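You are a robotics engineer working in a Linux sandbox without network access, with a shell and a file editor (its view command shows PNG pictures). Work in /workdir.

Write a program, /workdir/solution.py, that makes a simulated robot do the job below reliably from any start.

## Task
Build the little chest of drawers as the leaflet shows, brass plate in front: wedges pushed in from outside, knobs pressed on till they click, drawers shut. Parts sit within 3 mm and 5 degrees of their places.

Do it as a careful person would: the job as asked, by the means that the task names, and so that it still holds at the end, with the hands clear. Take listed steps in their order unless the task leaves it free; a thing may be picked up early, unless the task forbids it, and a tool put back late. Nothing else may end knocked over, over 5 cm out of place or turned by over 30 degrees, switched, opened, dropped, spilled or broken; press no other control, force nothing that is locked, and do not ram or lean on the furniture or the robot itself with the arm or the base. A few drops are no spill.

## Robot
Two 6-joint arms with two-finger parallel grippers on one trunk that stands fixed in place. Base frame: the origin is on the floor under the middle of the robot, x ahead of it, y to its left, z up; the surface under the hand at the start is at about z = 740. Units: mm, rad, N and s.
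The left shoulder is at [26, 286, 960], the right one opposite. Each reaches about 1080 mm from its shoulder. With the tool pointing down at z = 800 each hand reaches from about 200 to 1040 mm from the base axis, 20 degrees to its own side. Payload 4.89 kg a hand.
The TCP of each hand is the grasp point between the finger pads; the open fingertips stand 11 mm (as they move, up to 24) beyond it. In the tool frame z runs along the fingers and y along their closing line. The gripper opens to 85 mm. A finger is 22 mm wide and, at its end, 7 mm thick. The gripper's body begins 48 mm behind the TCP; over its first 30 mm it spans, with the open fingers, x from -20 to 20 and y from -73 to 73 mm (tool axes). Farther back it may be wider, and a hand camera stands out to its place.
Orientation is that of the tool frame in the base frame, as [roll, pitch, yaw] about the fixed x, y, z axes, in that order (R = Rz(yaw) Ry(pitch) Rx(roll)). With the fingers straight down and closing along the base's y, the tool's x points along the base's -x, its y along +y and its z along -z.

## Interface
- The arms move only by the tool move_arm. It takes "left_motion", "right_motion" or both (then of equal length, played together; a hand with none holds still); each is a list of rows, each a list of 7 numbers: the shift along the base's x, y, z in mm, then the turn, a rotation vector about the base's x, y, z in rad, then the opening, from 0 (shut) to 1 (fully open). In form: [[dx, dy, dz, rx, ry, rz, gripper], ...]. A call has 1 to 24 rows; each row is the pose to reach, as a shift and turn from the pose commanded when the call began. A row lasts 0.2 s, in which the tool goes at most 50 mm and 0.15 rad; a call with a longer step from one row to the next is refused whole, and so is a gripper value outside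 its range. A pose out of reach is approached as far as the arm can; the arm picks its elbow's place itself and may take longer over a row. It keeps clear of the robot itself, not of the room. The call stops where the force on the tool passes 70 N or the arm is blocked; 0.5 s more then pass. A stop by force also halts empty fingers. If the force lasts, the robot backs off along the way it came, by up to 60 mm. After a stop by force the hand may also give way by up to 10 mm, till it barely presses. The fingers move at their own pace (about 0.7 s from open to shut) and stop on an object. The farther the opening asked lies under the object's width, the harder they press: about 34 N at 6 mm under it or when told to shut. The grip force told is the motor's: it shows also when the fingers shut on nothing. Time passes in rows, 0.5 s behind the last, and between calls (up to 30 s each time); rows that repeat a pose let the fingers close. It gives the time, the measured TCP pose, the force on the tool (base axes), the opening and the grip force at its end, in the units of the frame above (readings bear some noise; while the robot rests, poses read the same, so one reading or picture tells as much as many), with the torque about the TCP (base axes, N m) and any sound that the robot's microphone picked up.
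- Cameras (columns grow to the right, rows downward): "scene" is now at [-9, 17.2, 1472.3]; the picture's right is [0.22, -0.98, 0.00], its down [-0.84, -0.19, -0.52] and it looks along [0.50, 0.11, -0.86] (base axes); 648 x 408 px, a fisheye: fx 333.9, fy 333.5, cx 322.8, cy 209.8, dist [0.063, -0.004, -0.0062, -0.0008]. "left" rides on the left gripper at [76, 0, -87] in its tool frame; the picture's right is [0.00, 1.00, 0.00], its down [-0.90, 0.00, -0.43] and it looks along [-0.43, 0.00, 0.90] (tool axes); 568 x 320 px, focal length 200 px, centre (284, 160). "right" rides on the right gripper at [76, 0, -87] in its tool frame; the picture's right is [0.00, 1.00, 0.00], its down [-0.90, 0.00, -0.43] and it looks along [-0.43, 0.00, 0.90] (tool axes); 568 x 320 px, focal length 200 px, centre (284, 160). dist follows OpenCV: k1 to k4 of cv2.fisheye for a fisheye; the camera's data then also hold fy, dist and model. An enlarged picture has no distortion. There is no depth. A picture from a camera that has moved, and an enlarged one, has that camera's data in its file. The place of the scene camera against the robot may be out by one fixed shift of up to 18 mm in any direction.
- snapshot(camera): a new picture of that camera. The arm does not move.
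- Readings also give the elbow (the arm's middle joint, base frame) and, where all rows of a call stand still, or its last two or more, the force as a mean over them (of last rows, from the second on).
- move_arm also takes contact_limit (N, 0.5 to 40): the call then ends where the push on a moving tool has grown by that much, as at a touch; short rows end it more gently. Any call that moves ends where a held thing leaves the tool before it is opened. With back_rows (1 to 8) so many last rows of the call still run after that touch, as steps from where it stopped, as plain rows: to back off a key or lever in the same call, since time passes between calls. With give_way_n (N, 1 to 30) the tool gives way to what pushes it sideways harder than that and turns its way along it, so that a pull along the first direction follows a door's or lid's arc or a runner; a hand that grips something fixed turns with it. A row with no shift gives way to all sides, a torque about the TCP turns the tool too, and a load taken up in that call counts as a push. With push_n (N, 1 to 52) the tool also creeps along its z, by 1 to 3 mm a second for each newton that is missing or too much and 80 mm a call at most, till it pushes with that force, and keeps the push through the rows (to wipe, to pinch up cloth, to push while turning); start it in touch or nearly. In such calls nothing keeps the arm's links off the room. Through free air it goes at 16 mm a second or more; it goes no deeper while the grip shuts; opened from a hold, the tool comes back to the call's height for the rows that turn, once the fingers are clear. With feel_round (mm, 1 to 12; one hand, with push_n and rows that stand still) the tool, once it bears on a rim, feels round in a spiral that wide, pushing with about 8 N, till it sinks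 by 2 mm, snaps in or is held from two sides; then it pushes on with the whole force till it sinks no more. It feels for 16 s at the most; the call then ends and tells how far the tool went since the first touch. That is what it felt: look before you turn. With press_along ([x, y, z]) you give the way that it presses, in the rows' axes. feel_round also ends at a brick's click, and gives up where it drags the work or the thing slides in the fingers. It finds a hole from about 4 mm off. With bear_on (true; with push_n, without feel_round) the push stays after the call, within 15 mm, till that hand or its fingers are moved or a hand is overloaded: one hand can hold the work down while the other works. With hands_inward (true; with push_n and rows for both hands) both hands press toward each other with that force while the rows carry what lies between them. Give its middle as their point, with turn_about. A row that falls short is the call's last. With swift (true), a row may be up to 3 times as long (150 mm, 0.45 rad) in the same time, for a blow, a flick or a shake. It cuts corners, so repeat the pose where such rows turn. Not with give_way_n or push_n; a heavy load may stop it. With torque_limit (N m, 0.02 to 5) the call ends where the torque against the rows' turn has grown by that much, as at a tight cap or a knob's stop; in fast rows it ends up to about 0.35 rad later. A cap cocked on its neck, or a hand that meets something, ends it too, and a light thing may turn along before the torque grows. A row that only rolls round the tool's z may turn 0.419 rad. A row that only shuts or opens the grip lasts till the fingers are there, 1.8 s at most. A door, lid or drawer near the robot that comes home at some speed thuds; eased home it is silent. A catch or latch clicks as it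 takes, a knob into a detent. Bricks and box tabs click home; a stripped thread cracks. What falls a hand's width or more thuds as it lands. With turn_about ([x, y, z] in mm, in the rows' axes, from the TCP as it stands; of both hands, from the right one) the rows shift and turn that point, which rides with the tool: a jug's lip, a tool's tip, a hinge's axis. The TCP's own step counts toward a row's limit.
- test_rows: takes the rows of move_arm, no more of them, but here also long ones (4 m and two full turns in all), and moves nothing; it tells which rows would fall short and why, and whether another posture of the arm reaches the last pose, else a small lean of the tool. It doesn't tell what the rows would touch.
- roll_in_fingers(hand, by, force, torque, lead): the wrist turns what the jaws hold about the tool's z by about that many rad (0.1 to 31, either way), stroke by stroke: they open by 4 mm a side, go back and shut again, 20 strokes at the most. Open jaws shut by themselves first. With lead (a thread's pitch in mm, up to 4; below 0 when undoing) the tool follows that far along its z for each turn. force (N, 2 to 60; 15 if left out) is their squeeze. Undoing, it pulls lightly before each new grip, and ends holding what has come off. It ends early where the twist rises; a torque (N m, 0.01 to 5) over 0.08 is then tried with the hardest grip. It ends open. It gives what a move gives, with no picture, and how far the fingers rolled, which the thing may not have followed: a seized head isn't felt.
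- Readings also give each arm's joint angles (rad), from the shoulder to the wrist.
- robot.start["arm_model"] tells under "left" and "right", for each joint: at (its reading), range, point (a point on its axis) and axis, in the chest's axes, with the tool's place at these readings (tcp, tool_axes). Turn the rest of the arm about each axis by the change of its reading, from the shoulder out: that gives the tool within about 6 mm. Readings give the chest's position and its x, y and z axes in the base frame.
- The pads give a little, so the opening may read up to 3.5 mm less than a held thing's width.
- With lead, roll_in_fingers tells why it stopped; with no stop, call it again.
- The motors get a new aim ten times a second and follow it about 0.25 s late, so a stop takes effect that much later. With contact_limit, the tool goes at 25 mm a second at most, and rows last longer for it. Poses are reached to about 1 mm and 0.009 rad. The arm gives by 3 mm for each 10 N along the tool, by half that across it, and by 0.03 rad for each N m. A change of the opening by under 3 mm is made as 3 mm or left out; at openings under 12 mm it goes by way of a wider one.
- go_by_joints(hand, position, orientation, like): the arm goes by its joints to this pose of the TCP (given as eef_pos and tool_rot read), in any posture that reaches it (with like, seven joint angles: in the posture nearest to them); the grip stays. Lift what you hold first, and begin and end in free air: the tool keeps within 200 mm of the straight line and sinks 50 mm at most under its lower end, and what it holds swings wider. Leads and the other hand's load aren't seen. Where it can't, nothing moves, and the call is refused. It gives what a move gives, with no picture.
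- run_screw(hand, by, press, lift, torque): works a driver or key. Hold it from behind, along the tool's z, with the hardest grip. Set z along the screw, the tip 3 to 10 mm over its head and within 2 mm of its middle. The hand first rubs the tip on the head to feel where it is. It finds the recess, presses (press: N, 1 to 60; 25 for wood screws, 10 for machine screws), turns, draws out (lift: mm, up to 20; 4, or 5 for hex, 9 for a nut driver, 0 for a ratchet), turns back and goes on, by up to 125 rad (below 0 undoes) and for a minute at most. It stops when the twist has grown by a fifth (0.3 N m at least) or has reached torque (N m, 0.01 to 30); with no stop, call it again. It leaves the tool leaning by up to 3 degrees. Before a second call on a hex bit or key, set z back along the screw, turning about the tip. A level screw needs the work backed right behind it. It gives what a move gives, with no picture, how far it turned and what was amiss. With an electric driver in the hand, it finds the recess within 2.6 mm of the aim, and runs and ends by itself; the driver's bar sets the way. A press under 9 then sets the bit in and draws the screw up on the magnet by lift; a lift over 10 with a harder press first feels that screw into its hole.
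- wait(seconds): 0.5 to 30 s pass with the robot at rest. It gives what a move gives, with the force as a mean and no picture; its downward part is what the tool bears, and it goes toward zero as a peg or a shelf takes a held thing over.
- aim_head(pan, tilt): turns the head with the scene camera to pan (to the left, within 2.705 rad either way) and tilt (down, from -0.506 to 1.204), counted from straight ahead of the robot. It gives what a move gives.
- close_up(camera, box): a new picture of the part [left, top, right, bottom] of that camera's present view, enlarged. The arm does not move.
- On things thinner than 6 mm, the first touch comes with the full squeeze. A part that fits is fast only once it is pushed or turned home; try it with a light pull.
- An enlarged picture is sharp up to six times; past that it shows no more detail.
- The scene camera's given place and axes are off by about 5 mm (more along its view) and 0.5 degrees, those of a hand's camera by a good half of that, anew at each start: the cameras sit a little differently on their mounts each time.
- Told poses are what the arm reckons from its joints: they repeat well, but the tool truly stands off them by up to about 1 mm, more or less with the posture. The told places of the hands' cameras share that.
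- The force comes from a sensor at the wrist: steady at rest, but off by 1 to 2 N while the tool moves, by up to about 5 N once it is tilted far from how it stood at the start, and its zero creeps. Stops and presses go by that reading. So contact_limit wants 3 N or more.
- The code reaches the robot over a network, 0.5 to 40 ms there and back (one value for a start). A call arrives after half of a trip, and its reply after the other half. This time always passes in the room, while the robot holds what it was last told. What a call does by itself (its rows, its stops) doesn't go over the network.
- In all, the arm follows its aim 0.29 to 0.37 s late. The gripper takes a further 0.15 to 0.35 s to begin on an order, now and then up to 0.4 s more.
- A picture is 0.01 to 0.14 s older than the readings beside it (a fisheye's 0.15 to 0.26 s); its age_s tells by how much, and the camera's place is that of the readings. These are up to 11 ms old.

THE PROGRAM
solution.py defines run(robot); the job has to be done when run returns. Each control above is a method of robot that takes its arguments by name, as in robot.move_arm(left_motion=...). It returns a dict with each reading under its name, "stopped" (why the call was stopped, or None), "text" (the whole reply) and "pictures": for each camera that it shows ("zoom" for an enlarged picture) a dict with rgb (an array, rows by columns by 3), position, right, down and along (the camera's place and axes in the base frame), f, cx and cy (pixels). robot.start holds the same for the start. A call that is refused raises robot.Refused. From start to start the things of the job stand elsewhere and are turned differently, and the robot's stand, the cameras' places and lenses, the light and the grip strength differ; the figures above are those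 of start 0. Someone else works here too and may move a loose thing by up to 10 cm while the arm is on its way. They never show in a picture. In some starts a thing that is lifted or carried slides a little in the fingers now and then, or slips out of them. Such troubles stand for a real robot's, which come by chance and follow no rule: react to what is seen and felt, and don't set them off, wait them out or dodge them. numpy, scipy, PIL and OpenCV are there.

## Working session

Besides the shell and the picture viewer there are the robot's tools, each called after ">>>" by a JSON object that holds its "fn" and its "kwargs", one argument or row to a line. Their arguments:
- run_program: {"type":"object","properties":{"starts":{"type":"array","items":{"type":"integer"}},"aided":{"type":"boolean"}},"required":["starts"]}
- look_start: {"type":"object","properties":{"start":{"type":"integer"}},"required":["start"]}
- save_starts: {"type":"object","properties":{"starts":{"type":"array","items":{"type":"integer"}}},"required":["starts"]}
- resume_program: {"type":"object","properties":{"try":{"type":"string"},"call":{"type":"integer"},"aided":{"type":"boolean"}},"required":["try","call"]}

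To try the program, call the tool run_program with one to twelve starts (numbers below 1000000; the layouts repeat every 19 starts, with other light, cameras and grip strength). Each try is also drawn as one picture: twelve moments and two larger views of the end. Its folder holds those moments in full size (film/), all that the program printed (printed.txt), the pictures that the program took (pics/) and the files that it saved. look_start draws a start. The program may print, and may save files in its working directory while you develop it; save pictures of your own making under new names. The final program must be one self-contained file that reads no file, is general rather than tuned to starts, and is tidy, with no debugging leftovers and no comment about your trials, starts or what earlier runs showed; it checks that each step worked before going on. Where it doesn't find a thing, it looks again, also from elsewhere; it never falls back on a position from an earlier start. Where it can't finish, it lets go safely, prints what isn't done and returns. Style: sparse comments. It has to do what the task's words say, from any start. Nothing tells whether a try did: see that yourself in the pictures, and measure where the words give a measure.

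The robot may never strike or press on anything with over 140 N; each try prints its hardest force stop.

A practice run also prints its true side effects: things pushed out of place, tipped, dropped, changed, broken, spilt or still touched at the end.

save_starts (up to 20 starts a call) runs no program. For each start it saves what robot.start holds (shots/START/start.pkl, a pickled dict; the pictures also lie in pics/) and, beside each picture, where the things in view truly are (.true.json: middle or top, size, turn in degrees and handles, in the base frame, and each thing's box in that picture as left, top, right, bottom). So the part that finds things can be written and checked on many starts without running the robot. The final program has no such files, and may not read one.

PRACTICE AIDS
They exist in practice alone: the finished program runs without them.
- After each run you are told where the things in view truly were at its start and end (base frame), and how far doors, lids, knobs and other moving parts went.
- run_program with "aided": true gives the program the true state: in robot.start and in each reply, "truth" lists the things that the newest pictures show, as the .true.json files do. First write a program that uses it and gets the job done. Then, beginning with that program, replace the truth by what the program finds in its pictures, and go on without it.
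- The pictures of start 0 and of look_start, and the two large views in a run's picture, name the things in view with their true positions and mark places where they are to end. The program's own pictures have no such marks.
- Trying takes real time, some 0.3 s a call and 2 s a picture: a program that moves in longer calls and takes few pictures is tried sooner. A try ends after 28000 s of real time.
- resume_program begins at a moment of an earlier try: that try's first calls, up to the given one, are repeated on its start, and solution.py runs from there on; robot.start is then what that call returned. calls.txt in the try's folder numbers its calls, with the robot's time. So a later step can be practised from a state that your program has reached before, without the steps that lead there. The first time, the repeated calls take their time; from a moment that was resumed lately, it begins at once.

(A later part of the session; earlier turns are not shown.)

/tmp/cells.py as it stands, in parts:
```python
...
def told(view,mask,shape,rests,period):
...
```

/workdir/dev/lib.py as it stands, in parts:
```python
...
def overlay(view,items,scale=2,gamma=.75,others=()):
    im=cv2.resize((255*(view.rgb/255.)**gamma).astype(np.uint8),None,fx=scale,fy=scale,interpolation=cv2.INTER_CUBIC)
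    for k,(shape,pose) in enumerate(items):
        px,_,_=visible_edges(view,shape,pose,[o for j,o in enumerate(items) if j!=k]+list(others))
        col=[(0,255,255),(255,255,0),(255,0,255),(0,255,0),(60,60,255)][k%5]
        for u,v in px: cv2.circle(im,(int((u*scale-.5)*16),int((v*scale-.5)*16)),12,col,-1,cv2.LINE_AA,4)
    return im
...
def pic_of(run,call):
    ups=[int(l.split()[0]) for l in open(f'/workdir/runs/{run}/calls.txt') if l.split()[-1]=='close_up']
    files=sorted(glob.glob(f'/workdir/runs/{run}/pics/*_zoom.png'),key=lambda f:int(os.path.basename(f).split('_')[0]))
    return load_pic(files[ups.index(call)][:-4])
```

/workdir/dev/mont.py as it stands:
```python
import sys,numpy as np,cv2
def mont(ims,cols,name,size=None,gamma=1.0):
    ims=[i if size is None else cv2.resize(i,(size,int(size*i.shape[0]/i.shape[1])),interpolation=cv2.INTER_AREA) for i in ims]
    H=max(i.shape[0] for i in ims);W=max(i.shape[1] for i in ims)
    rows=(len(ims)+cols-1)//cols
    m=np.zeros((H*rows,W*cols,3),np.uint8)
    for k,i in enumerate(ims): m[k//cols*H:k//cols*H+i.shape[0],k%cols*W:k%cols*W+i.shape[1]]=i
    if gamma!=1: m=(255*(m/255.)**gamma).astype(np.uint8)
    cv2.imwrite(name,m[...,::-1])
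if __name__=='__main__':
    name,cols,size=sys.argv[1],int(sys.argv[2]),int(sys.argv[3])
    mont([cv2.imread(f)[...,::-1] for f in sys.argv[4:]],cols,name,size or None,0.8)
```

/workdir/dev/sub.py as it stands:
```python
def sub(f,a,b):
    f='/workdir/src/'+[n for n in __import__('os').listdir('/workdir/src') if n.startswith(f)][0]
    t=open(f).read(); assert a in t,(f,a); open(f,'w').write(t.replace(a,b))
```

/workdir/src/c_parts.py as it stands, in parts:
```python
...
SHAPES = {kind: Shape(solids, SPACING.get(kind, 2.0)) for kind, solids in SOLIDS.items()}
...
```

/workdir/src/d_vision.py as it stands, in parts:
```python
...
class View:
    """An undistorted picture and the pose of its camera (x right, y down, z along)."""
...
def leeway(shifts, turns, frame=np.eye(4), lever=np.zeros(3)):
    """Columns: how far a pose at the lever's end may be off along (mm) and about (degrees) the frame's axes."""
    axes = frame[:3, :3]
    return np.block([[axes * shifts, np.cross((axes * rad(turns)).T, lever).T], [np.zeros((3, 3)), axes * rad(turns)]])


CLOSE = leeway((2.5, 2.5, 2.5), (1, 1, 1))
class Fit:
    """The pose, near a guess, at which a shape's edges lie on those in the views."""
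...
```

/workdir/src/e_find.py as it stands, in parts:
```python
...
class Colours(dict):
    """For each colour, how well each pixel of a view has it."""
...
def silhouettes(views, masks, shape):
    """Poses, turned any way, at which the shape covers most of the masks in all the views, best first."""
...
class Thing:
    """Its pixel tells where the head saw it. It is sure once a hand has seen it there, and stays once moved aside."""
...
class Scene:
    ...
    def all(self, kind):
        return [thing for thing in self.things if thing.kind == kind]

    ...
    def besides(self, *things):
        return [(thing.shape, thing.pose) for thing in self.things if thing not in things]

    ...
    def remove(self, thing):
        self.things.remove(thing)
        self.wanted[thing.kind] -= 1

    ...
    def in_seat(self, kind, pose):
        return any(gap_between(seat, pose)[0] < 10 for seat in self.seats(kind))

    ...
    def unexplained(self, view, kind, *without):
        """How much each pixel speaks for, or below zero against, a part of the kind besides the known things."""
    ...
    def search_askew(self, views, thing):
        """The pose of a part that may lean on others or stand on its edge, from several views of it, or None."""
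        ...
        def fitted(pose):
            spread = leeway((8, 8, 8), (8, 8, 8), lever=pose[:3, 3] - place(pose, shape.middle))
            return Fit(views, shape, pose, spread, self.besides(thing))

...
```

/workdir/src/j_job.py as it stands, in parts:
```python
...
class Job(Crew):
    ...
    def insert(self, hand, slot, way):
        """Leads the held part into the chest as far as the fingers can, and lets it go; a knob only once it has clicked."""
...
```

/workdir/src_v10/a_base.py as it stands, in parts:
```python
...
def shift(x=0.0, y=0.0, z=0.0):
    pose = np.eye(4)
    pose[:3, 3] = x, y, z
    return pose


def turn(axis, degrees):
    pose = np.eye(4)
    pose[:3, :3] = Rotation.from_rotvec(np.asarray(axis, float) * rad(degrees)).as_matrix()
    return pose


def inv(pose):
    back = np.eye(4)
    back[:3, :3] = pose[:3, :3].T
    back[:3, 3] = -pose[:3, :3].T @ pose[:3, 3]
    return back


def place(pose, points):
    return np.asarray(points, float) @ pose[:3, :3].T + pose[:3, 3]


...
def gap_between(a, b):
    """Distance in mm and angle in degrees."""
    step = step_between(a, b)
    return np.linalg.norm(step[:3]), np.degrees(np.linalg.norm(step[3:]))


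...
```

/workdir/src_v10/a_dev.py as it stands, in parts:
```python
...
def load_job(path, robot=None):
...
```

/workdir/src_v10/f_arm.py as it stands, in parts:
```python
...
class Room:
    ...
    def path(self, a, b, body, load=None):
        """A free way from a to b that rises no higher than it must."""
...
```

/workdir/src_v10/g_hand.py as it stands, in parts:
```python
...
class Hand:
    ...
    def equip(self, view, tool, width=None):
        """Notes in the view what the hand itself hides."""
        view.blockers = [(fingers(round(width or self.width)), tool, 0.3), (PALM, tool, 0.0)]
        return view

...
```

```bash
cd /workdir && for s in 1 4 6 9 12 3 18; do echo == $s; grep -E "DROP|askew|rearrange|^take|SETBACK|missing|  inspect (left|right|part)" runs/036_start$s/log.txt | cut -c1-150 | head -34; done
```

```text
== 1
missing {} gone []
take plinth left 0.55 [692.33 154.3  758.06]
SETBACK at call 53 Failed the plinth slipped out of the left hand | follow:1358 < glide:1366 < take:1959 < bring:1985 < carry:2003 < site_plinth:2147 
missing {} gone []
take plinth left 0.55 [691.71 155.47 758.01]
take left side left 0.81 [925.69 274.45 760.49]
  inspect left side [0.68] 201 [-1.32 -0.84  0.97  0.02  0.03 -0.13]
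DROP left side row 7 from [764. 266. 896.]
SETBACK at call 99 Failed the left side slipped out of the left hand | dropping_travel:2466 < insert:2207 < mount:2348 < stopping_mount:2470
missing {} gone []
  inspect left side [0.39] 264 [-9.2  -5.44  0.08 -0.03 -0.02 -0.64]
  askew left side [0.54 0.54 0.54] 212 [776.71 269.43 764.07] [ 0.95 -0.28  0.1 ]
  rearrange left side 9.11 9.73 None
  rearrange left side 9.11 9.56 15.53
take left side left 10.11 [821.44 293.34 758.78]
  inspect left side [0.57] 244 [ 0.07  0.09 -0.48  0.04  0.13 -0.05]
take right side left 0.33 [834.22 194.01 761.48]
  inspect right side [0.71] 166 [ 0.64 -0.11  0.51  0.01  0.03  0.38]
take partition left 0.44 [879.2  233.69 760.72]
  inspect partition [0.77] 140 [ 0.55  0.27  0.4  -0.02  0.02 -0.06]
DROP partition row 7 from [704. 201. 796.]
SETBACK at call 198 Failed the partition slipped out of the left hand | dropping_travel:2466 < insert:2207 < mount:2348 < stopping_mount:2470
missing {'partition': 1} gone []
  askew partition [0.78 0.78 0.78] 268 [740.82 208.   805.39] [0. 0. 1.]
  askew partition [0.84 0.84 0.84] 265 [740.61 207.99 805.  ] [ 0. -0.  1.]
take partition left 0.17 [740.61 207.91 770.5 ]
  inspect partition [0.91] 94 [-0.08 -0.19  0.33  0.01  0.01  0.03]
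== 4
missing {} gone []
take drawer left 0.17 [609.09 -37.44 739.66]
take plinth right 0.41 [737.05 -15.17 758.11]
take left side left 0.48 [860.95 202.42 762.65]
  inspect left side [0.69] 167 [-0.74  0.57 -0.09  0.04 -0.01 -0.22]
DROP left side row 0 from [860. 203. 862.]
SETBACK at call 104 Failed the left side slipped out of the left hand | dropping_travel:2466 < insert:2207 < mount:2348 < stopping_mount:2470
missing {'left side': 1} gone []
  askew left side [0.66 0.66 0.66] 231 [830.1  184.85 810.59] [-0.59 -0.    0.81]
take left side left 5.79 [856.29 199.95 769.51]
  inspect left side [0.65] 138 [ 0.16  0.13  0.25 -0.01  0.03  0.02]
take right side left 0.26 [756.27 143.13 762.21]
  inspect right side [0.71] 159 [-0.05 -0.1   0.13  0.04  0.02  0.3 ]
DROP right side row 2 from [650. 135. 826.]
SETBACK at call 170 Failed the right side slipped out of the left hand | dropping_travel:2466 < insert:2207 < mount:2348 < stopping_mount:2470
missing {'right side': 1} gone []
  askew right side [0.69 0.69 0.69] 323 [686.58 170.98 803.56] [-0.  0.  1.]
  askew right side [0.69 0.69 0.69] 331 [686.37 171.26 804.25] [-0. -0.  1.]
take right side left 0.24 [686.37 171.36 753.25]
  inspect right side [0.74] 159 [ 0.34 -0.24  0.18 -0.01  0.02  0.06]
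take partition left 0.31 [808.17 173.38 762.24]
  inspect partition [0.78] 97 [-0.49 -0.55  0.28 -0.   -0.01 -0.01]
== 6
missing {} gone []
take plinth right 0.24 [729.66  -5.75 757.9 ]
take left side left 1.29 [934.79 131.91 762.69]
  inspect left side [0.75] 209 [ 1.    0.48 -0.13  0.04 -0.01 -0.08]
DROP left side row 1 from [851. 160. 796.]
SETBACK at call 76 Failed the left side slipped out of the left hand | dropping_travel:2466 < insert:2207 < mount:2348 < stopping_mount:2470
missing {'left side': 1} gone []
  askew left side [0.67 0.67 0.67] 297 [895.9  145.36 826.21] [-0. -0.  1.]
  askew left side [0.64 0.64 0.64] 258 [896.09 145.42 825.7 ] [-0. -0.  1.]
take left side left 0.77 [896.1  145.49 774.7 ]
  inspect left side [0.71] 198 [-0.21 -0.33  0.33 -0.01 -0.01 -0.  ]
take right side left 0.87 [861.39  38.54 762.25]
  inspect right side [0.75] 199 [ 0.13 -0.17  0.03  0.03  0.01  0.27]
DROP right side row 1 from [819.  17. 796.]
SETBACK at call 155 Failed the right side slipped out of the left hand | dropping_travel:2466 < insert:2207 < mount:2348 < stopping_mount:2470
missing {'right side': 1} gone []
  askew right side [0.7 0.7 0.7] 459 [811.05 -34.85 763.05] [-0.95 -0.26 -0.17]
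  askew right side [0.71 0.71 0.71] 476 [811.11 -34.65 763.26] [-0.95 -0.26 -0.17]
  rearrange right side inf 10.09 15.08
take right side right 15.08 [838.54   7.43 772.11]
  inspect right side [0.78] 304 [-0.89 -1.7   1.09  0.09 -0.02  0.11]
  inspect right side [0.79] 292 [-0.06  0.98  1.18  0.05 -0.03  0.23]
  rearrange right side 8.35 9.91 14.15
take right side right 9.35 [805.44 -99.85 747.18]
  inspect right side [0.79] 475 [ 0.14 -0.01 -0.19  0.16  0.    0.12]
take partition left 0.98 [898.44  85.7  762.32]
  inspect partition [0.81] 148 [-0.19 -0.15 -0.19  0.   -0.01 -0.07]
DROP partition row 2 from [821.  61. 796.]
SETBACK at call 250 Failed the partition slipped out of the left hand | dropping_travel:2466 < insert:2207 < mount:2348 < stopping_mount:2470
missing {'partition': 1} gone []
  askew partition [0.72 0.72 0.72] 275 [838.23  17.63 766.41] [-0.94  0.13 -0.31]
  rearrange partition inf inf None
SETBACK at call 273 Failed there is no way to take the partition | fetch:2177 < mount:2346 < stopping_mount:2470
missing {'partition': 1} gone []
== 9
missing {} gone []
take plinth left 0.9 [718.79 125.61 758.04]
take left side left 1.7 [955.15 340.33 761.9 ]
  inspect left side [0.74] 209 [1.22 0.26 0.02 0.02 0.08 0.02]
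DROP left side row 5 from [786. 338. 947.]
SETBACK at call 75 Failed the left side slipped out of the left hand | dropping_travel:2466 < insert:2207 < mount:2348 < stopping_mount:2470
missing {} gone []
  inspect left side [0.25] 115 [-7.45 -0.88 -0.02 -0.01 -0.   10.35]
  askew left side [0.4 0.4 0.4] -3 [829.98 429.28 766.26] [-0.94 -0.15  0.31]
  askew left side [0.74 0.74 0.74] 520 [823.49 431.43 768.55] [0.94 0.15 0.31]
  rearrange left side 8.09 9.42 None
  rearrange left side 8.09 9.69 14.78
take left side left 9.09 [869.62 416.48 752.76]
  inspect left side [0.74] 262 [-0.67 -0.9  -0.64 -0.06  0.06 -0.09]
take right side left 0.34 [842.26 302.92 761.79]
  inspect right side [0.78] 273 [-0.17 -0.58 -0.08  0.07  0.2   0.34]
DROP right side row 0 from [832. 292. 796.]
SETBACK at call 162 Failed the right side slipped out of the left hand | dropping_travel:2466 < insert:2207 < mount:2348 < stopping_mount:2470
missing {} gone ['partition']
  inspect right side [0.67] 327 [ 0.84  0.52 -0.26  0.08  0.11  0.05]
take right side left 0.34 [842.25 303.36 761.55]
  inspect right side [0.76] 164 [-0.19 -0.76  0.08  0.08  0.07 -0.02]
take partition left 0.59 [899.03 321.89 761.84]
  inspect partition [0.81] 129 [ 0.33 -0.5  -0.33  0.01  0.05  0.41]
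DROP partition row 1 from [862. 304. 796.]
SETBACK at call 213 Failed the partition slipped out of the left hand | dropping_travel:2466 < insert:2207 < mount:2348 < stopping_mount:2470
missing {'partition': 1} gone []
  askew partition [0.76 0.76 0.76] 307 [854.98 311.3  768.28] [-1. -0.  0.]
  rearrange partition inf inf None
  rearrange partition inf 9.27 13.92
take partition left 13.92 [888.45 319.67 768.18]
  inspect partition [0.78] 256 [ 0.1  -0.5   0.08  0.01 -0.04 -0.03]
SETBACK at call 248 Failed the partition slipped out of the left hand | follow:1358 < glide:1366 < take:1959 < bring:1985 < rearrange:2059 < ease:2084
missing {'partition': 1} gone []
== 12
missing {} gone []
take plinth right 0.26 [ 748.2 -102.8  757.9]
take left side left 2.15 [966.66 137.91 760.54]
  inspect left side [0.66] 209 [-2.3  -1.13  0.75  0.04  0.04 -0.07]
DROP left side row 0 from [921. 150. 844.]
SETBACK at call 76 Failed the left side slipped out of the left hand | dropping_travel:2466 < insert:2207 < mount:2348 < stopping_mount:2470
missing {'left side': 1} gone []
  askew left side [0.51 0.51 0.51] 92 [936.19 145.44 818.27] [-0. -0.  1.]
  askew left side [0.71 0.71 0.71] 373 [936.63 145.41 825.74] [ 0. -0.  1.]
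take left side left 1.51 [936.54 145.51 774.74]
  inspect left side [0.75] 209 [-0.06 -0.08  0.35  0.01  0.01 -0.05]
take right side left 0.84 [868.35  64.29 761.94]
  inspect right side [0.72] 203 [0.02 0.44 0.35 0.02 0.03 0.12]
DROP right side row 3 from [686. 145. 826.]
SETBACK at call 150 Failed the right side slipped out of the left hand | dropping_travel:2466 < insert:2207 < mount:2348 < stopping_mount:2470
missing {} gone []
  inspect right side [0.37] 240 [-7.91 -1.49 -0.25  0.01  0.    3.82]
  askew right side [0.74 0.74 0.74] 500 [690.35  86.34 765.35] [-0.91 -0.42  0.01]
  askew right side [0.74 0.74 0.74] 513 [690.43  86.52 765.37] [-0.91 -0.42  0.01]
  rearrange right side 10.55 10.1 15.07
take right side left 11.55 [739.61 100.03 764.88]
  inspect right side [0.75] 475 [-0.91 -0.46  0.21 -0.05 -0.14  0.03]
take partition left 1.2 [916.23 100.21 760.91]
  inspect partition [0.86] 148 [ 0.14  0.59  0.59 -0.02  0.01 -0.1 ]
DROP partition row 4 from [694. 152. 826.]
SETBACK at call 233 Failed the partition slipped out of the left hand | dropping_travel:2466 < insert:2207 < mount:2348 < stopping_mount:2470
missing {} gone []
  inspect partition [0.53] 254 [-0.22  2.32  0.06 -0.01  0.   -0.88]
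  askew partition [0.73 0.73 0.73] 319 [785.51 211.45 754.44] [ 0.99 -0.   -0.15]
  rearrange partition inf inf None
SETBACK at call 254 Failed there is no way to take the partition | fetch:2177 < mount:2346 < stopping_mount:2470
missing {} gone []
  inspect partition [0.53] 254 [-1.58  1.86  0.12 -0.    0.01 -1.43]
  askew partition [0.76 0.76 0.76] 345 [785.39 211.66 754.65] [-0.99  0.   -0.15]
== 3
missing {} gone []
take plinth left 0.16 [628.25 215.03 757.86]
take left side left 0.72 [931.98 337.64 762.17]
  inspect left side [0.74] 209 [ 0.33  0.81  0.02  0.   -0.01 -0.24]
DROP left side row 7 from [701. 295. 896.]
SETBACK at call 73 Failed the left side slipped out of the left hand | dropping_travel:2466 < insert:2207 < mount:2348 < stopping_mount:2470
missing {'left side': 1, 'partition': 1} gone ['partition']
  askew left side [0.38 0.38 0.38] -21 [839.81 299.27 808.18] [-0. -1. -0.]
  askew left side [0.44 0.44 0.44] 41 [840.19 299.14 808.09] [-0.  1. -0.]
  askew left side [0.74 0.74 0.74] 332 [856.23 288.31 808.46] [-0. -1. -0.]
SETBACK at call 137 Failed there is no way to take the left side | fetch:2177 < mount:2346 < stopping_mount:2470
missing {'left side': 1, 'partition': 1} gone ['partition']
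  askew left side [0.28 0.28 0.28] -102 [845.89 292.9  818.29] [ 0.1  -0.38 -0.92]
  askew left side [0.35 0.35 0.35] -49 [847.54 300.98 800.01] [-0.16 -0.62 -0.77]
  askew left side [0.51 0.51 0.51] 84 [852.29 290.79 808.4 ] [ 0.   -1.    0.03]
SETBACK at call 201 Failed there is no way to take the left side | fetch:2177 < mount:2346 < stopping_mount:2470
missing {'left side': 1, 'partition': 1} gone ['partition']
  askew left side [0.47 0.47 0.47] 70 [839.88 299.36 808.3 ] [ 0.   -1.    0.01]
  askew left side [0.53 0.53 0.53] 114 [846.08 294.92 811.93] [ 0.   -0.98 -0.19]
  askew left side [0.48 0.48 0.48] 73 [839.68 299.43 808.7 ] [ 0.   -1.    0.02]
take left side left 5.03 [887.49 266.75 821.52]
  inspect left side [0.38] 210 [-4.95  3.28 -0.17 -0.   -0.05 -0.82]
SETBACK at call 253 Failed the left side is not where it was | inspect:1835 < grasp:1936 < take:1958 < fetch:2179 < mount:2346 < stopping_mount:2470
missing {'left side': 1, 'partition': 1} gone ['back', 'partition']
  askew left side [0.47 0.47 0.47] 76 [840.49 299.53 808.07] [-0.01  1.    0.  ]
  askew left side [0.45 0.45 0.45] 60 [844.09 303.7  808.41] [-0.14  0.99 -0.01]
SETBACK at call 358 Failed no left side is to be seen | fetch:2169 < mount:2346 < stopping_mount:2470
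missing {'left side': 1, 'partition': 1} gone ['partition']
  askew left side [0.46 0.46 0.46] 69 [840.72 298.8  808.04] [ 0.  1. -0.]
  askew left side [0.17 0.23 0.23] -72 [854.55 307.58 794.69] [-0.11  0.91 -0.41]
SETBACK at call 400 Failed there is no way to take the left side | fetch:2177 < mount:2346 < stopping_mount:2470
missing {'left side': 1, 'partition': 1} gone ['partition']
  askew left side [0.48 0.48 0.48] 90 [840.   299.23 808.43] [0.   1.   0.01]
  askew left side [0.46 0.46 0.46] 52 [840.55 299.22 808.04] [0. 1. 0.]
== 18
missing {} gone []
take plinth right 0.58 [560.74   2.88 757.92]
take left side left 0.16 [602.42 308.71 762.34]
  inspect left side [0.74] 159 [ 0.69 -0.59  0.12 -0.04 -0.   -0.41]
take right side left 0.17 [640.78 193.93 762.31]
  inspect right side [0.79] 159 [-0.34  0.2  -0.08 -0.04 -0.    0.27]
DROP right side row 5 from [525.  89. 896.]
SETBACK at call 104 Failed the right side slipped out of the left hand | dropping_travel:2466 < insert:2207 < mount:2348 < stopping_mount:2470
missing {} gone []
  inspect right side [0.76] 537 [ 0.2   0.36  0.75  0.   -0.   -0.16]
  askew right side [0.73 0.73 0.73] 500 [426.24   6.57 745.54] [-1.   -0.01 -0.  ]
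  rearrange right side 10.19 8.78 12.97
take right side left 11.19 [475.73  -5.76 745.71]
  inspect right side [0.81] 320 [-0.54  0.11  0.64 -0.24  0.1   0.  ]
take partition left 0.16 [621.69 251.11 762.35]
  inspect partition [0.8] 97 [-0.35  0.29 -0.28  0.   -0.01  0.06]
DROP partition row 6 from [424. 192. 826.]
SETBACK at call 178 Failed the partition slipped out of the left hand | dropping_travel:2466 < insert:2207 < mount:2348 < stopping_mount:2470
missing {'partition': 1} gone []
  askew partition [0.82 0.82 0.82] 244 [422.67 169.69 787.1 ] [-0.  0.  1.]
  askew partition [0.77 0.77 0.77] 282 [422.63 169.62 786.39] [-0.  0.  1.]
take partition left 0.16 [422.68 169.63 751.89]
  inspect partition [0.78] 92 [-0.1   0.1   0.53  0.01  0.01  0.01]
```

```bash
cd /workdir && ls runs/036_start1/seen | grep jpg | sed -n 14,40p | tr '\n' ' '; sed -n '/DROP left/,/take right side/p' runs/036_start1/log.txt | grep -v TRUE | cut -c1-170; grep TRUE runs/036_start1/log.txt | tail -3; python3 dev/mont.py /tmp/m1.png 3 640 runs/036_start1/seen/01[0-5]*_{size_up_?,inspect_left_side,left_side_?}.jpg
```

```text
0067_inspect_plinth.jpg 0085_inspect_plinth.jpg 0089_inspect_left_side.jpg 0107_overview.jpg 0110_lost_left_side.jpg 0113_in_chest.jpg 0116_hunt.jpg 0126_size_up_0.jpg 0126_size_up_1.jpg 0126_size_up_2.jpg 0130_inspect_left_side.jpg 0144_left_side_0.jpg 0144_left_side_1.jpg 0154_left_side_0.jpg 0154_left_side_1.jpg 0160_inspect_right_side.jpg 0173_right_side_0.jpg 0173_right_side_1.jpg 0183_right_side_0.jpg 0183_right_side_1.jpg 0188_inspect_partition.jpg 0206_overview.jpg 0209_in_chest.jpg 0212_hunt.jpg 0215_hunt.jpg 0225_size_up_0.jpg 0225_size_up_1.jpg DROP left side row 7 from [764. 266. 896.]
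SETBACK at call 99 Failed the left side slipped out of the left hand | dropping_travel:2466 < insert:2207 < mount:2348 < stopping_mount:2470
missing {} gone []
  inspect left side [0.39] 264 [-9.2  -5.44  0.08 -0.03 -0.02 -0.64]
  in chest left side [0.13 0.12]
  askew left side [0.54 0.54 0.54] 212 [776.71 269.43 764.07] [ 0.95 -0.28  0.1 ]
== call 126 clock 218.9 real 312 cpu 35: left side
  rearrange left side 9.11 9.73 None
  rearrange left side 9.11 9.56 15.53
take left side left 10.11 [821.44 293.34 758.78]
  inspect left side [0.57] 244 [ 0.07  0.09 -0.48  0.04  0.13 -0.05]
  at grasp [-1.03 -1.06 -0.  ] [-1.5  0.2  2.6]
  width 36.0 [-0.5  0.8  0.5]
  watch 10 [-1.05 -0.99 -0.9 ]
   fit plinth [0.81 0.85] [0.81 0.85] [0.81 0.85]
   fit left side [0.79 0.51] [0.8  0.51] [0.79 0.52]
  measure [-1.1 -0.2 -0.  -0.1  0.6 -0.5] [-0.5  0.2  0.3] [-0.2 -0.4 -0. ]
   feel [ 0.36 -0.56  1.66] [-1.1  0.5  2.8]
  entered 0 True 0.0 [0.65 0.14 1.66] [-1.1  0.5  2.8]
   fit plinth [0.79 0.83] [0.41 0.56] [0.79 0.83]
   fit left side [0.49 0.48] [0.49 0.49] [0.48 0.49]
  measure [-0.1 -0.3  0.   0.   0.   0.2] [ 0.2 -0.5 -0.1] [-0.1 -0.3  0. ]
  sits [ 0.46 -0.15  0.29 -0.1  -0.06  0.32]
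== call 154 clock 276.4 real 411 cpu 47: right side
take right side left 0.33 [834.22 194.01 761.48]
      TRUE [692.0, 200.0, 749.0] -69.0 left s[-63.0, 0.6, 51.0] right [64.3, -0.0, 51.0] partit[1.0, -5.7, 72.0]
      TRUE [692.0, 200.0, 749.0] -69.0 left s[-63.0, 0.6, 51.0] right [64.3, -0.0, 51.0] partit[0.1, -5.4, 34.0]
      TRUE [692.0, 200.0, 749.0] -69.0 left s[-63.0, 0.6, 51.0] right [64.3, -0.0, 51.0] partit[0.1, -5.4, 34.0]
```

View /tmp/m1.png

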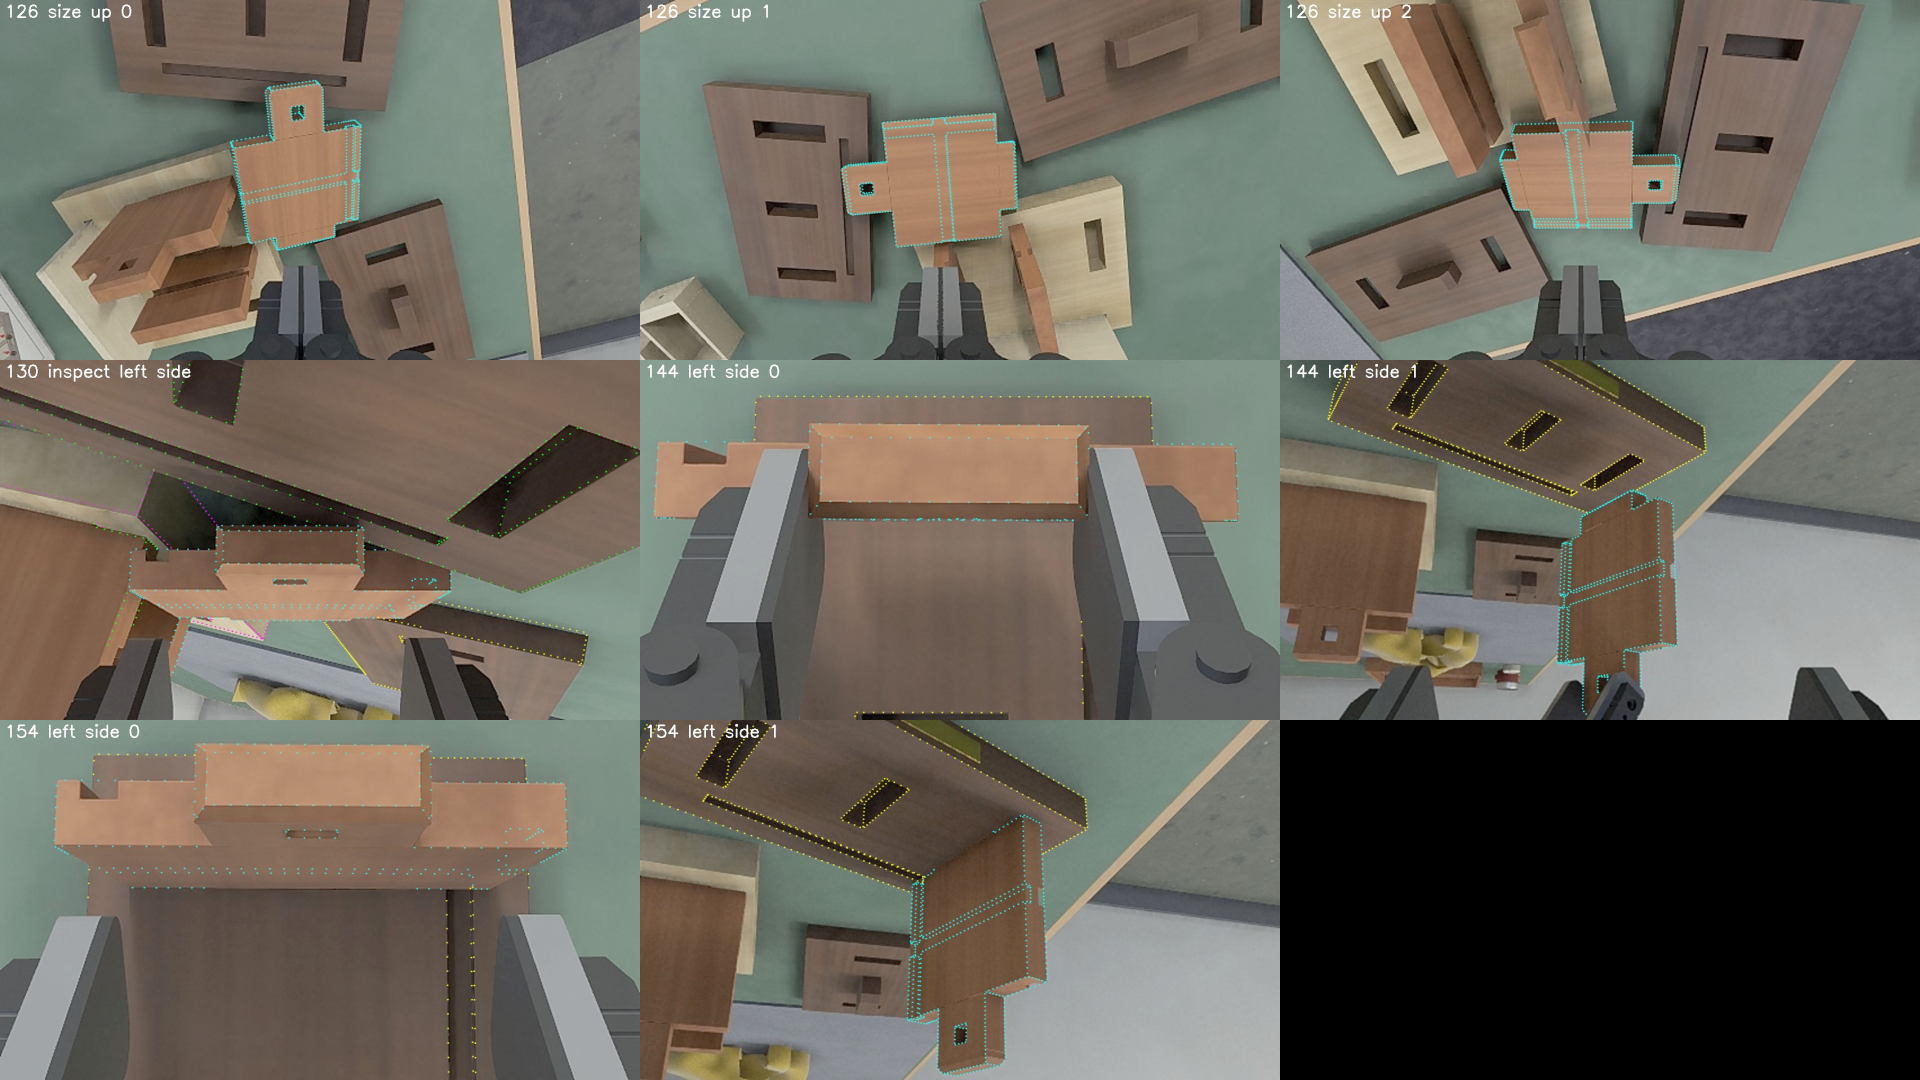

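```bash
cd /workdir && cat > dev/askew2.py <<'EOF'
import sys; sys.path.insert(0,"/workdir/dev")
__file__='/workdir/dev/lib.py'
exec(open('/workdir/dev/lib.py').read())
class R: pass
def cases(run):
    calls=sorted(int(os.path.basename(f)[:4]) for f in glob.glob(f'/workdir/runs/{run}/seen/*size_up_0.pkl'))
    states=sorted(int(os.path.basename(f)[5:-4]) for f in glob.glob(f'/workdir/runs/{run}/state*.pkl'))
    return [(run,c,next(s for s in states if s>=c)) for c in calls if states[-1]>=c]
def load(run,call,state):
    job=load_job(f'/workdir/runs/{run}/state{state}.pkl',R())
    kind=job.steps[0][0]
    ups=[int(l.split()[0]) for l in open(f'/workdir/runs/{run}/calls.txt') if l.split()[-1]=='close_up']
    files=sorted(glob.glob(f'/workdir/runs/{run}/seen/{call:04d}_size_up_?.pkl'))
    views=[]
    for c,f in zip([u for u in ups if u<=call][-len(files):],files):
        v=View(pic_of(run,c)); v.pose,poses=pickle.load(open(f,'rb'))
        v.colours=Colours(v,job.hands[0].tint)
        job.hands[0].equip(v,v.told@inv(job.hands[0].mount),2)
        views.append(v)
    for t in job.scene.all(kind):
        if not job.scene.in_seat(kind,t.pose): job.scene.things.remove(t)
    thing=Thing(kind,shift(*place(poses[0],SHAPES[kind].middle)-SHAPES[kind].middle))
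    return job,thing,views,poses[0]
EOF
cat > /tmp/t5.py <<'EOF'
exec(open('/workdir/dev/askew2.py').read())
job,thing,views,pose=load(*cases('036_start1')[0])
shape=thing.shape
for p in (pose,pose@turn(Z,180)):
    for sp in (leeway((8,8,8),(8,8,8),lever=p[:3,3]-place(p,shape.middle)),CLOSE):
        f=Fit(views,shape,p,sp,job.scene.besides())
        print(f.count,f.match,f.borne_out,gap_between(p,f.pose))
EOF
python3 /tmp/t5.py | cat
```

```text
1487 0.5426338939870238 212.0966003587043 (np.float64(0.003754891183488979), np.float64(0.019502475869574286))
1459 0.5523789849290985 222.32093901155474 (np.float64(0.01723937281994729), np.float64(0.031682931175877636))
949 0.834837971109712 412.6612345831167 (np.float64(0.04671422998013656), np.float64(0.06122023585474093))
949 0.8348477877982857 412.6705506205731 (np.float64(0.043252239910133564), np.float64(0.05087451263897975))
```

```bash
cd /workdir && python3 - <<'EOF'
import sys,re
sys.path.insert(0,'dev')
from sub import sub
sub('e_', '''        flipped = [best.pose @ shift(*shape.middle) @ turn(axis, 180) @ shift(*-shape.middle) for axis in (X, Y, Z)]
        best = max(best, *map(fitted, flipped), key=lambda fit: fit.borne_out)
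''', '''        for axis in (0 * X, X, Y, Z):
            flipped = best.pose @ shift(*shape.middle) @ turn(axis, 180) @ shift(*-shape.middle)
            best = max(best, fitted(flipped), key=lambda fit: fit.borne_out)
''')
sub('e_','sureness[-2] > 0.5 else','sureness[-2] > 0.6 else')
EOF
cat > /tmp/t5.py <<'EOF'
exec(open('/workdir/dev/askew2.py').read())
for s in sys.argv[1:]:
    for c in cases(f'036_start{s}')[:7]:
        job,thing,views,pose=load(*c)
        print(s,c[1],end=' ',flush=True)
        p=job.scene.search_askew(views,thing)
EOF
(python3 /tmp/t5.py 1 4 6 18 > /tmp/a.txt &  python3 /tmp/t5.py 9 12 3 > /tmp/b.txt; wait) ; cat /tmp/a.txt /tmp/b.txt | head -0; sed -i "s/^class R: pass/class R: pass\nnote=lambda *w: print(*w,flush=True)/" dev/askew2.py; (python3 /tmp/t5.py 1 4 6 18 > /tmp/a.txt &  python3 /tmp/t5.py 9 12 3 > /tmp/b.txt; wait) ; cat /tmp/a.txt /tmp/b.txt
```

```text
1 126   askew left side [0.15 0.16 0.16] -213 [782.77 278.43 755.71] [-1.    0.01  0.04]
1 225   askew partition [0.78 0.78 0.78] 268 [740.82 208.   805.39] [0. 0. 1.]
1 235   askew partition [0.84 0.84 0.84] 265 [740.61 207.99 805.  ] [ 0. -0.  1.]
4 128   askew left side [0.21 0.22 0.22] -77 [815.66 174.41 809.06] [-0.35  0.11  0.93]
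4 195   askew right side [0.7 0.7 0.7] 321 [686.58 170.98 803.55] [-0.  0.  1.]
4 205   askew right side [0.69 0.69 0.69] 331 [686.37 171.26 804.25] [-0. -0.  1.]
6 103   askew left side [0.68 0.68 0.68] 298 [895.9  145.36 826.2 ] [-0. -0.  1.]
6 113   askew left side [0.65 0.65 0.65] 258 [896.09 145.42 825.69] [-0. -0.  1.]
6 180   askew right side [0.7 0.7 0.7] 459 [811.05 -34.85 763.05] [-0.95 -0.26 -0.17]
6 190   askew right side [0.71 0.71 0.71] 476 [811.11 -34.65 763.26] [-0.95 -0.26 -0.17]
6 273   askew partition [0.72 0.72 0.72] 291 [838.24  17.57 766.27] [ 0.94 -0.13 -0.31]
6 296   askew partition [0.74 0.74 0.74] 311 [838.29  17.6  765.94] [ 0.94 -0.13 -0.31]
6 320   askew partition [0.73 0.73 0.73] 302 [838.36  17.73 766.79] [ 0.94 -0.14 -0.31]
18 125   askew right side [0.73 0.73 0.73] 500 [426.26   6.57 745.52] [-1.   -0.01 -0.  ]
18 202   askew partition [0.82 0.82 0.82] 244 [422.67 169.69 787.1 ] [ 0. -0.  1.]
18 212   askew partition [0.77 0.77 0.77] 282 [422.63 169.62 786.38] [ 0. -0.  1.]
9 102   askew left side [0.72 0.72 0.72] 325 [823.15 431.47 768.81] [-0.94 -0.15  0.31]
9 120   askew left side [0.71 0.71 0.71] 312 [823.3  431.52 768.62] [-0.94 -0.15  0.31]
9 237   askew partition [0.76 0.76 0.76] 307 [854.98 311.3  768.28] [-1. -0.  0.]
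9 273   askew partition [0.77 0.77 0.77] 319 [855.03 312.05 768.33] [ 1. -0. -0.]
12 101   askew left side [0.71 0.71 0.71] 267 [936.42 145.42 826.17] [-0. -0.  1.]
12 110   askew left side [0.71 0.71 0.71] 372 [936.63 145.41 825.74] [ 0. -0.  1.]
12 179   askew right side [0.74 0.74 0.74] 501 [690.35  86.34 765.35] [-0.91 -0.42  0.01]
12 189   askew right side [0.74 0.74 0.74] 513 [690.43  86.52 765.38] [-0.91 -0.42  0.01]
12 254   askew partition [0.73 0.73 0.73] 319 [785.51 211.45 754.44] [ 0.99 -0.   -0.15]
12 274   askew partition [0.76 0.76 0.76] 345 [785.38 211.66 754.67] [ 0.99 -0.   -0.15]
12 295   askew partition [0.75 0.75 0.75] 339 [785.69 211.68 754.  ] [ 0.99 -0.   -0.15]
3 97   askew left side [0.46 0.46 0.46] 70 [840.12 299.05 808.25] [0. 1. 0.]
3 118   askew left side [0.43 0.43 0.43] 39 [840.19 299.14 808.1 ] [-0.  1.  0.]
3 137   askew left side [0.74 0.74 0.74] 333 [856.23 288.31 808.45] [-0. -1. -0.]
3 160   askew left side [0.29 0.29 0.29] -97 [847.28 291.19 821.93] [ 0.09 -0.34 -0.94]
3 181   askew left side [0.35 0.35 0.35] -41 [850.93 297.99 795.37] [-0.16 -0.78  0.6 ]
3 201   askew left side [0.59 0.59 0.59] 161 [856.23 288.2  807.96] [-0.  1.  0.]
3 225   askew left side [0.47 0.47 0.47] 71 [839.85 299.38 808.31] [ 0.   -1.    0.01]
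```

```bash
cd /workdir && cat > /tmp/t6.py <<'EOF'
exec(open('/workdir/dev/askew2.py').read())
ims=[]
for run,i in (('036_start1',0),('036_start4',0),('036_start9',0),('036_start3',0)):
    job,thing,views,pose=load(*cases(run)[i])
    masks=[job.scene.unexplained(v,thing.kind,thing) for v in views]
    poses=silhouettes(views,masks,thing.shape)
    print(run,place(pose,thing.shape.middle),[round(cdist(place(p,thing.shape.corners),place(pose,thing.shape.corners)).min(1).max()) for p in poses[:40]],flush=True)
    for v,m in zip(views,masks):
        v.rgb=(v.rgb*(0.8+0.9*m[...,None])).clip(0,255)
        ims.append(overlay(v,[(thing.shape,poses[0])],1))
mont(ims,3,'/tmp/m1.png',600)
EOF
python3 /tmp/t6.py | cat
```

```text
036_start1 [776.71 269.43 764.07] [40, 41, 39, 37, 35, 36, 37, 35, 34, 36, 37, 34, 39, 38, 39, 25, 25, 25, 25, 26, 28, 25, 25, 25, 35, 25, 25, 25, 25, 25, 28, 25, 24, 29, 25, 25, 14, 33, 12, 25]
036_start4 [830.1  184.85 810.59] [47, 45, 46, 39, 45, 45, 33, 48, 45, 42, 47, 42, 49, 57, 223, 213, 61, 860, 870, 842, 873, 845, 864, 875, 845, 866, 852, 864, 868, 868, 872, 826, 869, 205, 217, 219, 219, 231, 213, 241]
036_start9 [841.77 405.91 770.  ] [66, 74, 63, 63, 65, 59, 61, 65, 60, 73, 53, 51, 59, 68, 59, 59, 53, 54, 75, 61, 62, 61, 72, 70, 57, 72, 48, 51, 62, 66, 53, 70, 69, 73, 60, 60, 63, 54, 54, 54]
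036_start3 [825.64 320.39 770.  ] [78, 80, 76, 67, 76, 78, 80, 80, 75, 65, 67, 76, 78, 77, 76, 64, 72, 63, 63, 81, 69, 67, 83, 66, 81, 64, 67, 84, 69, 66, 69, 84, 66, 70, 66, 74, 78, 63, 79, 80]
```

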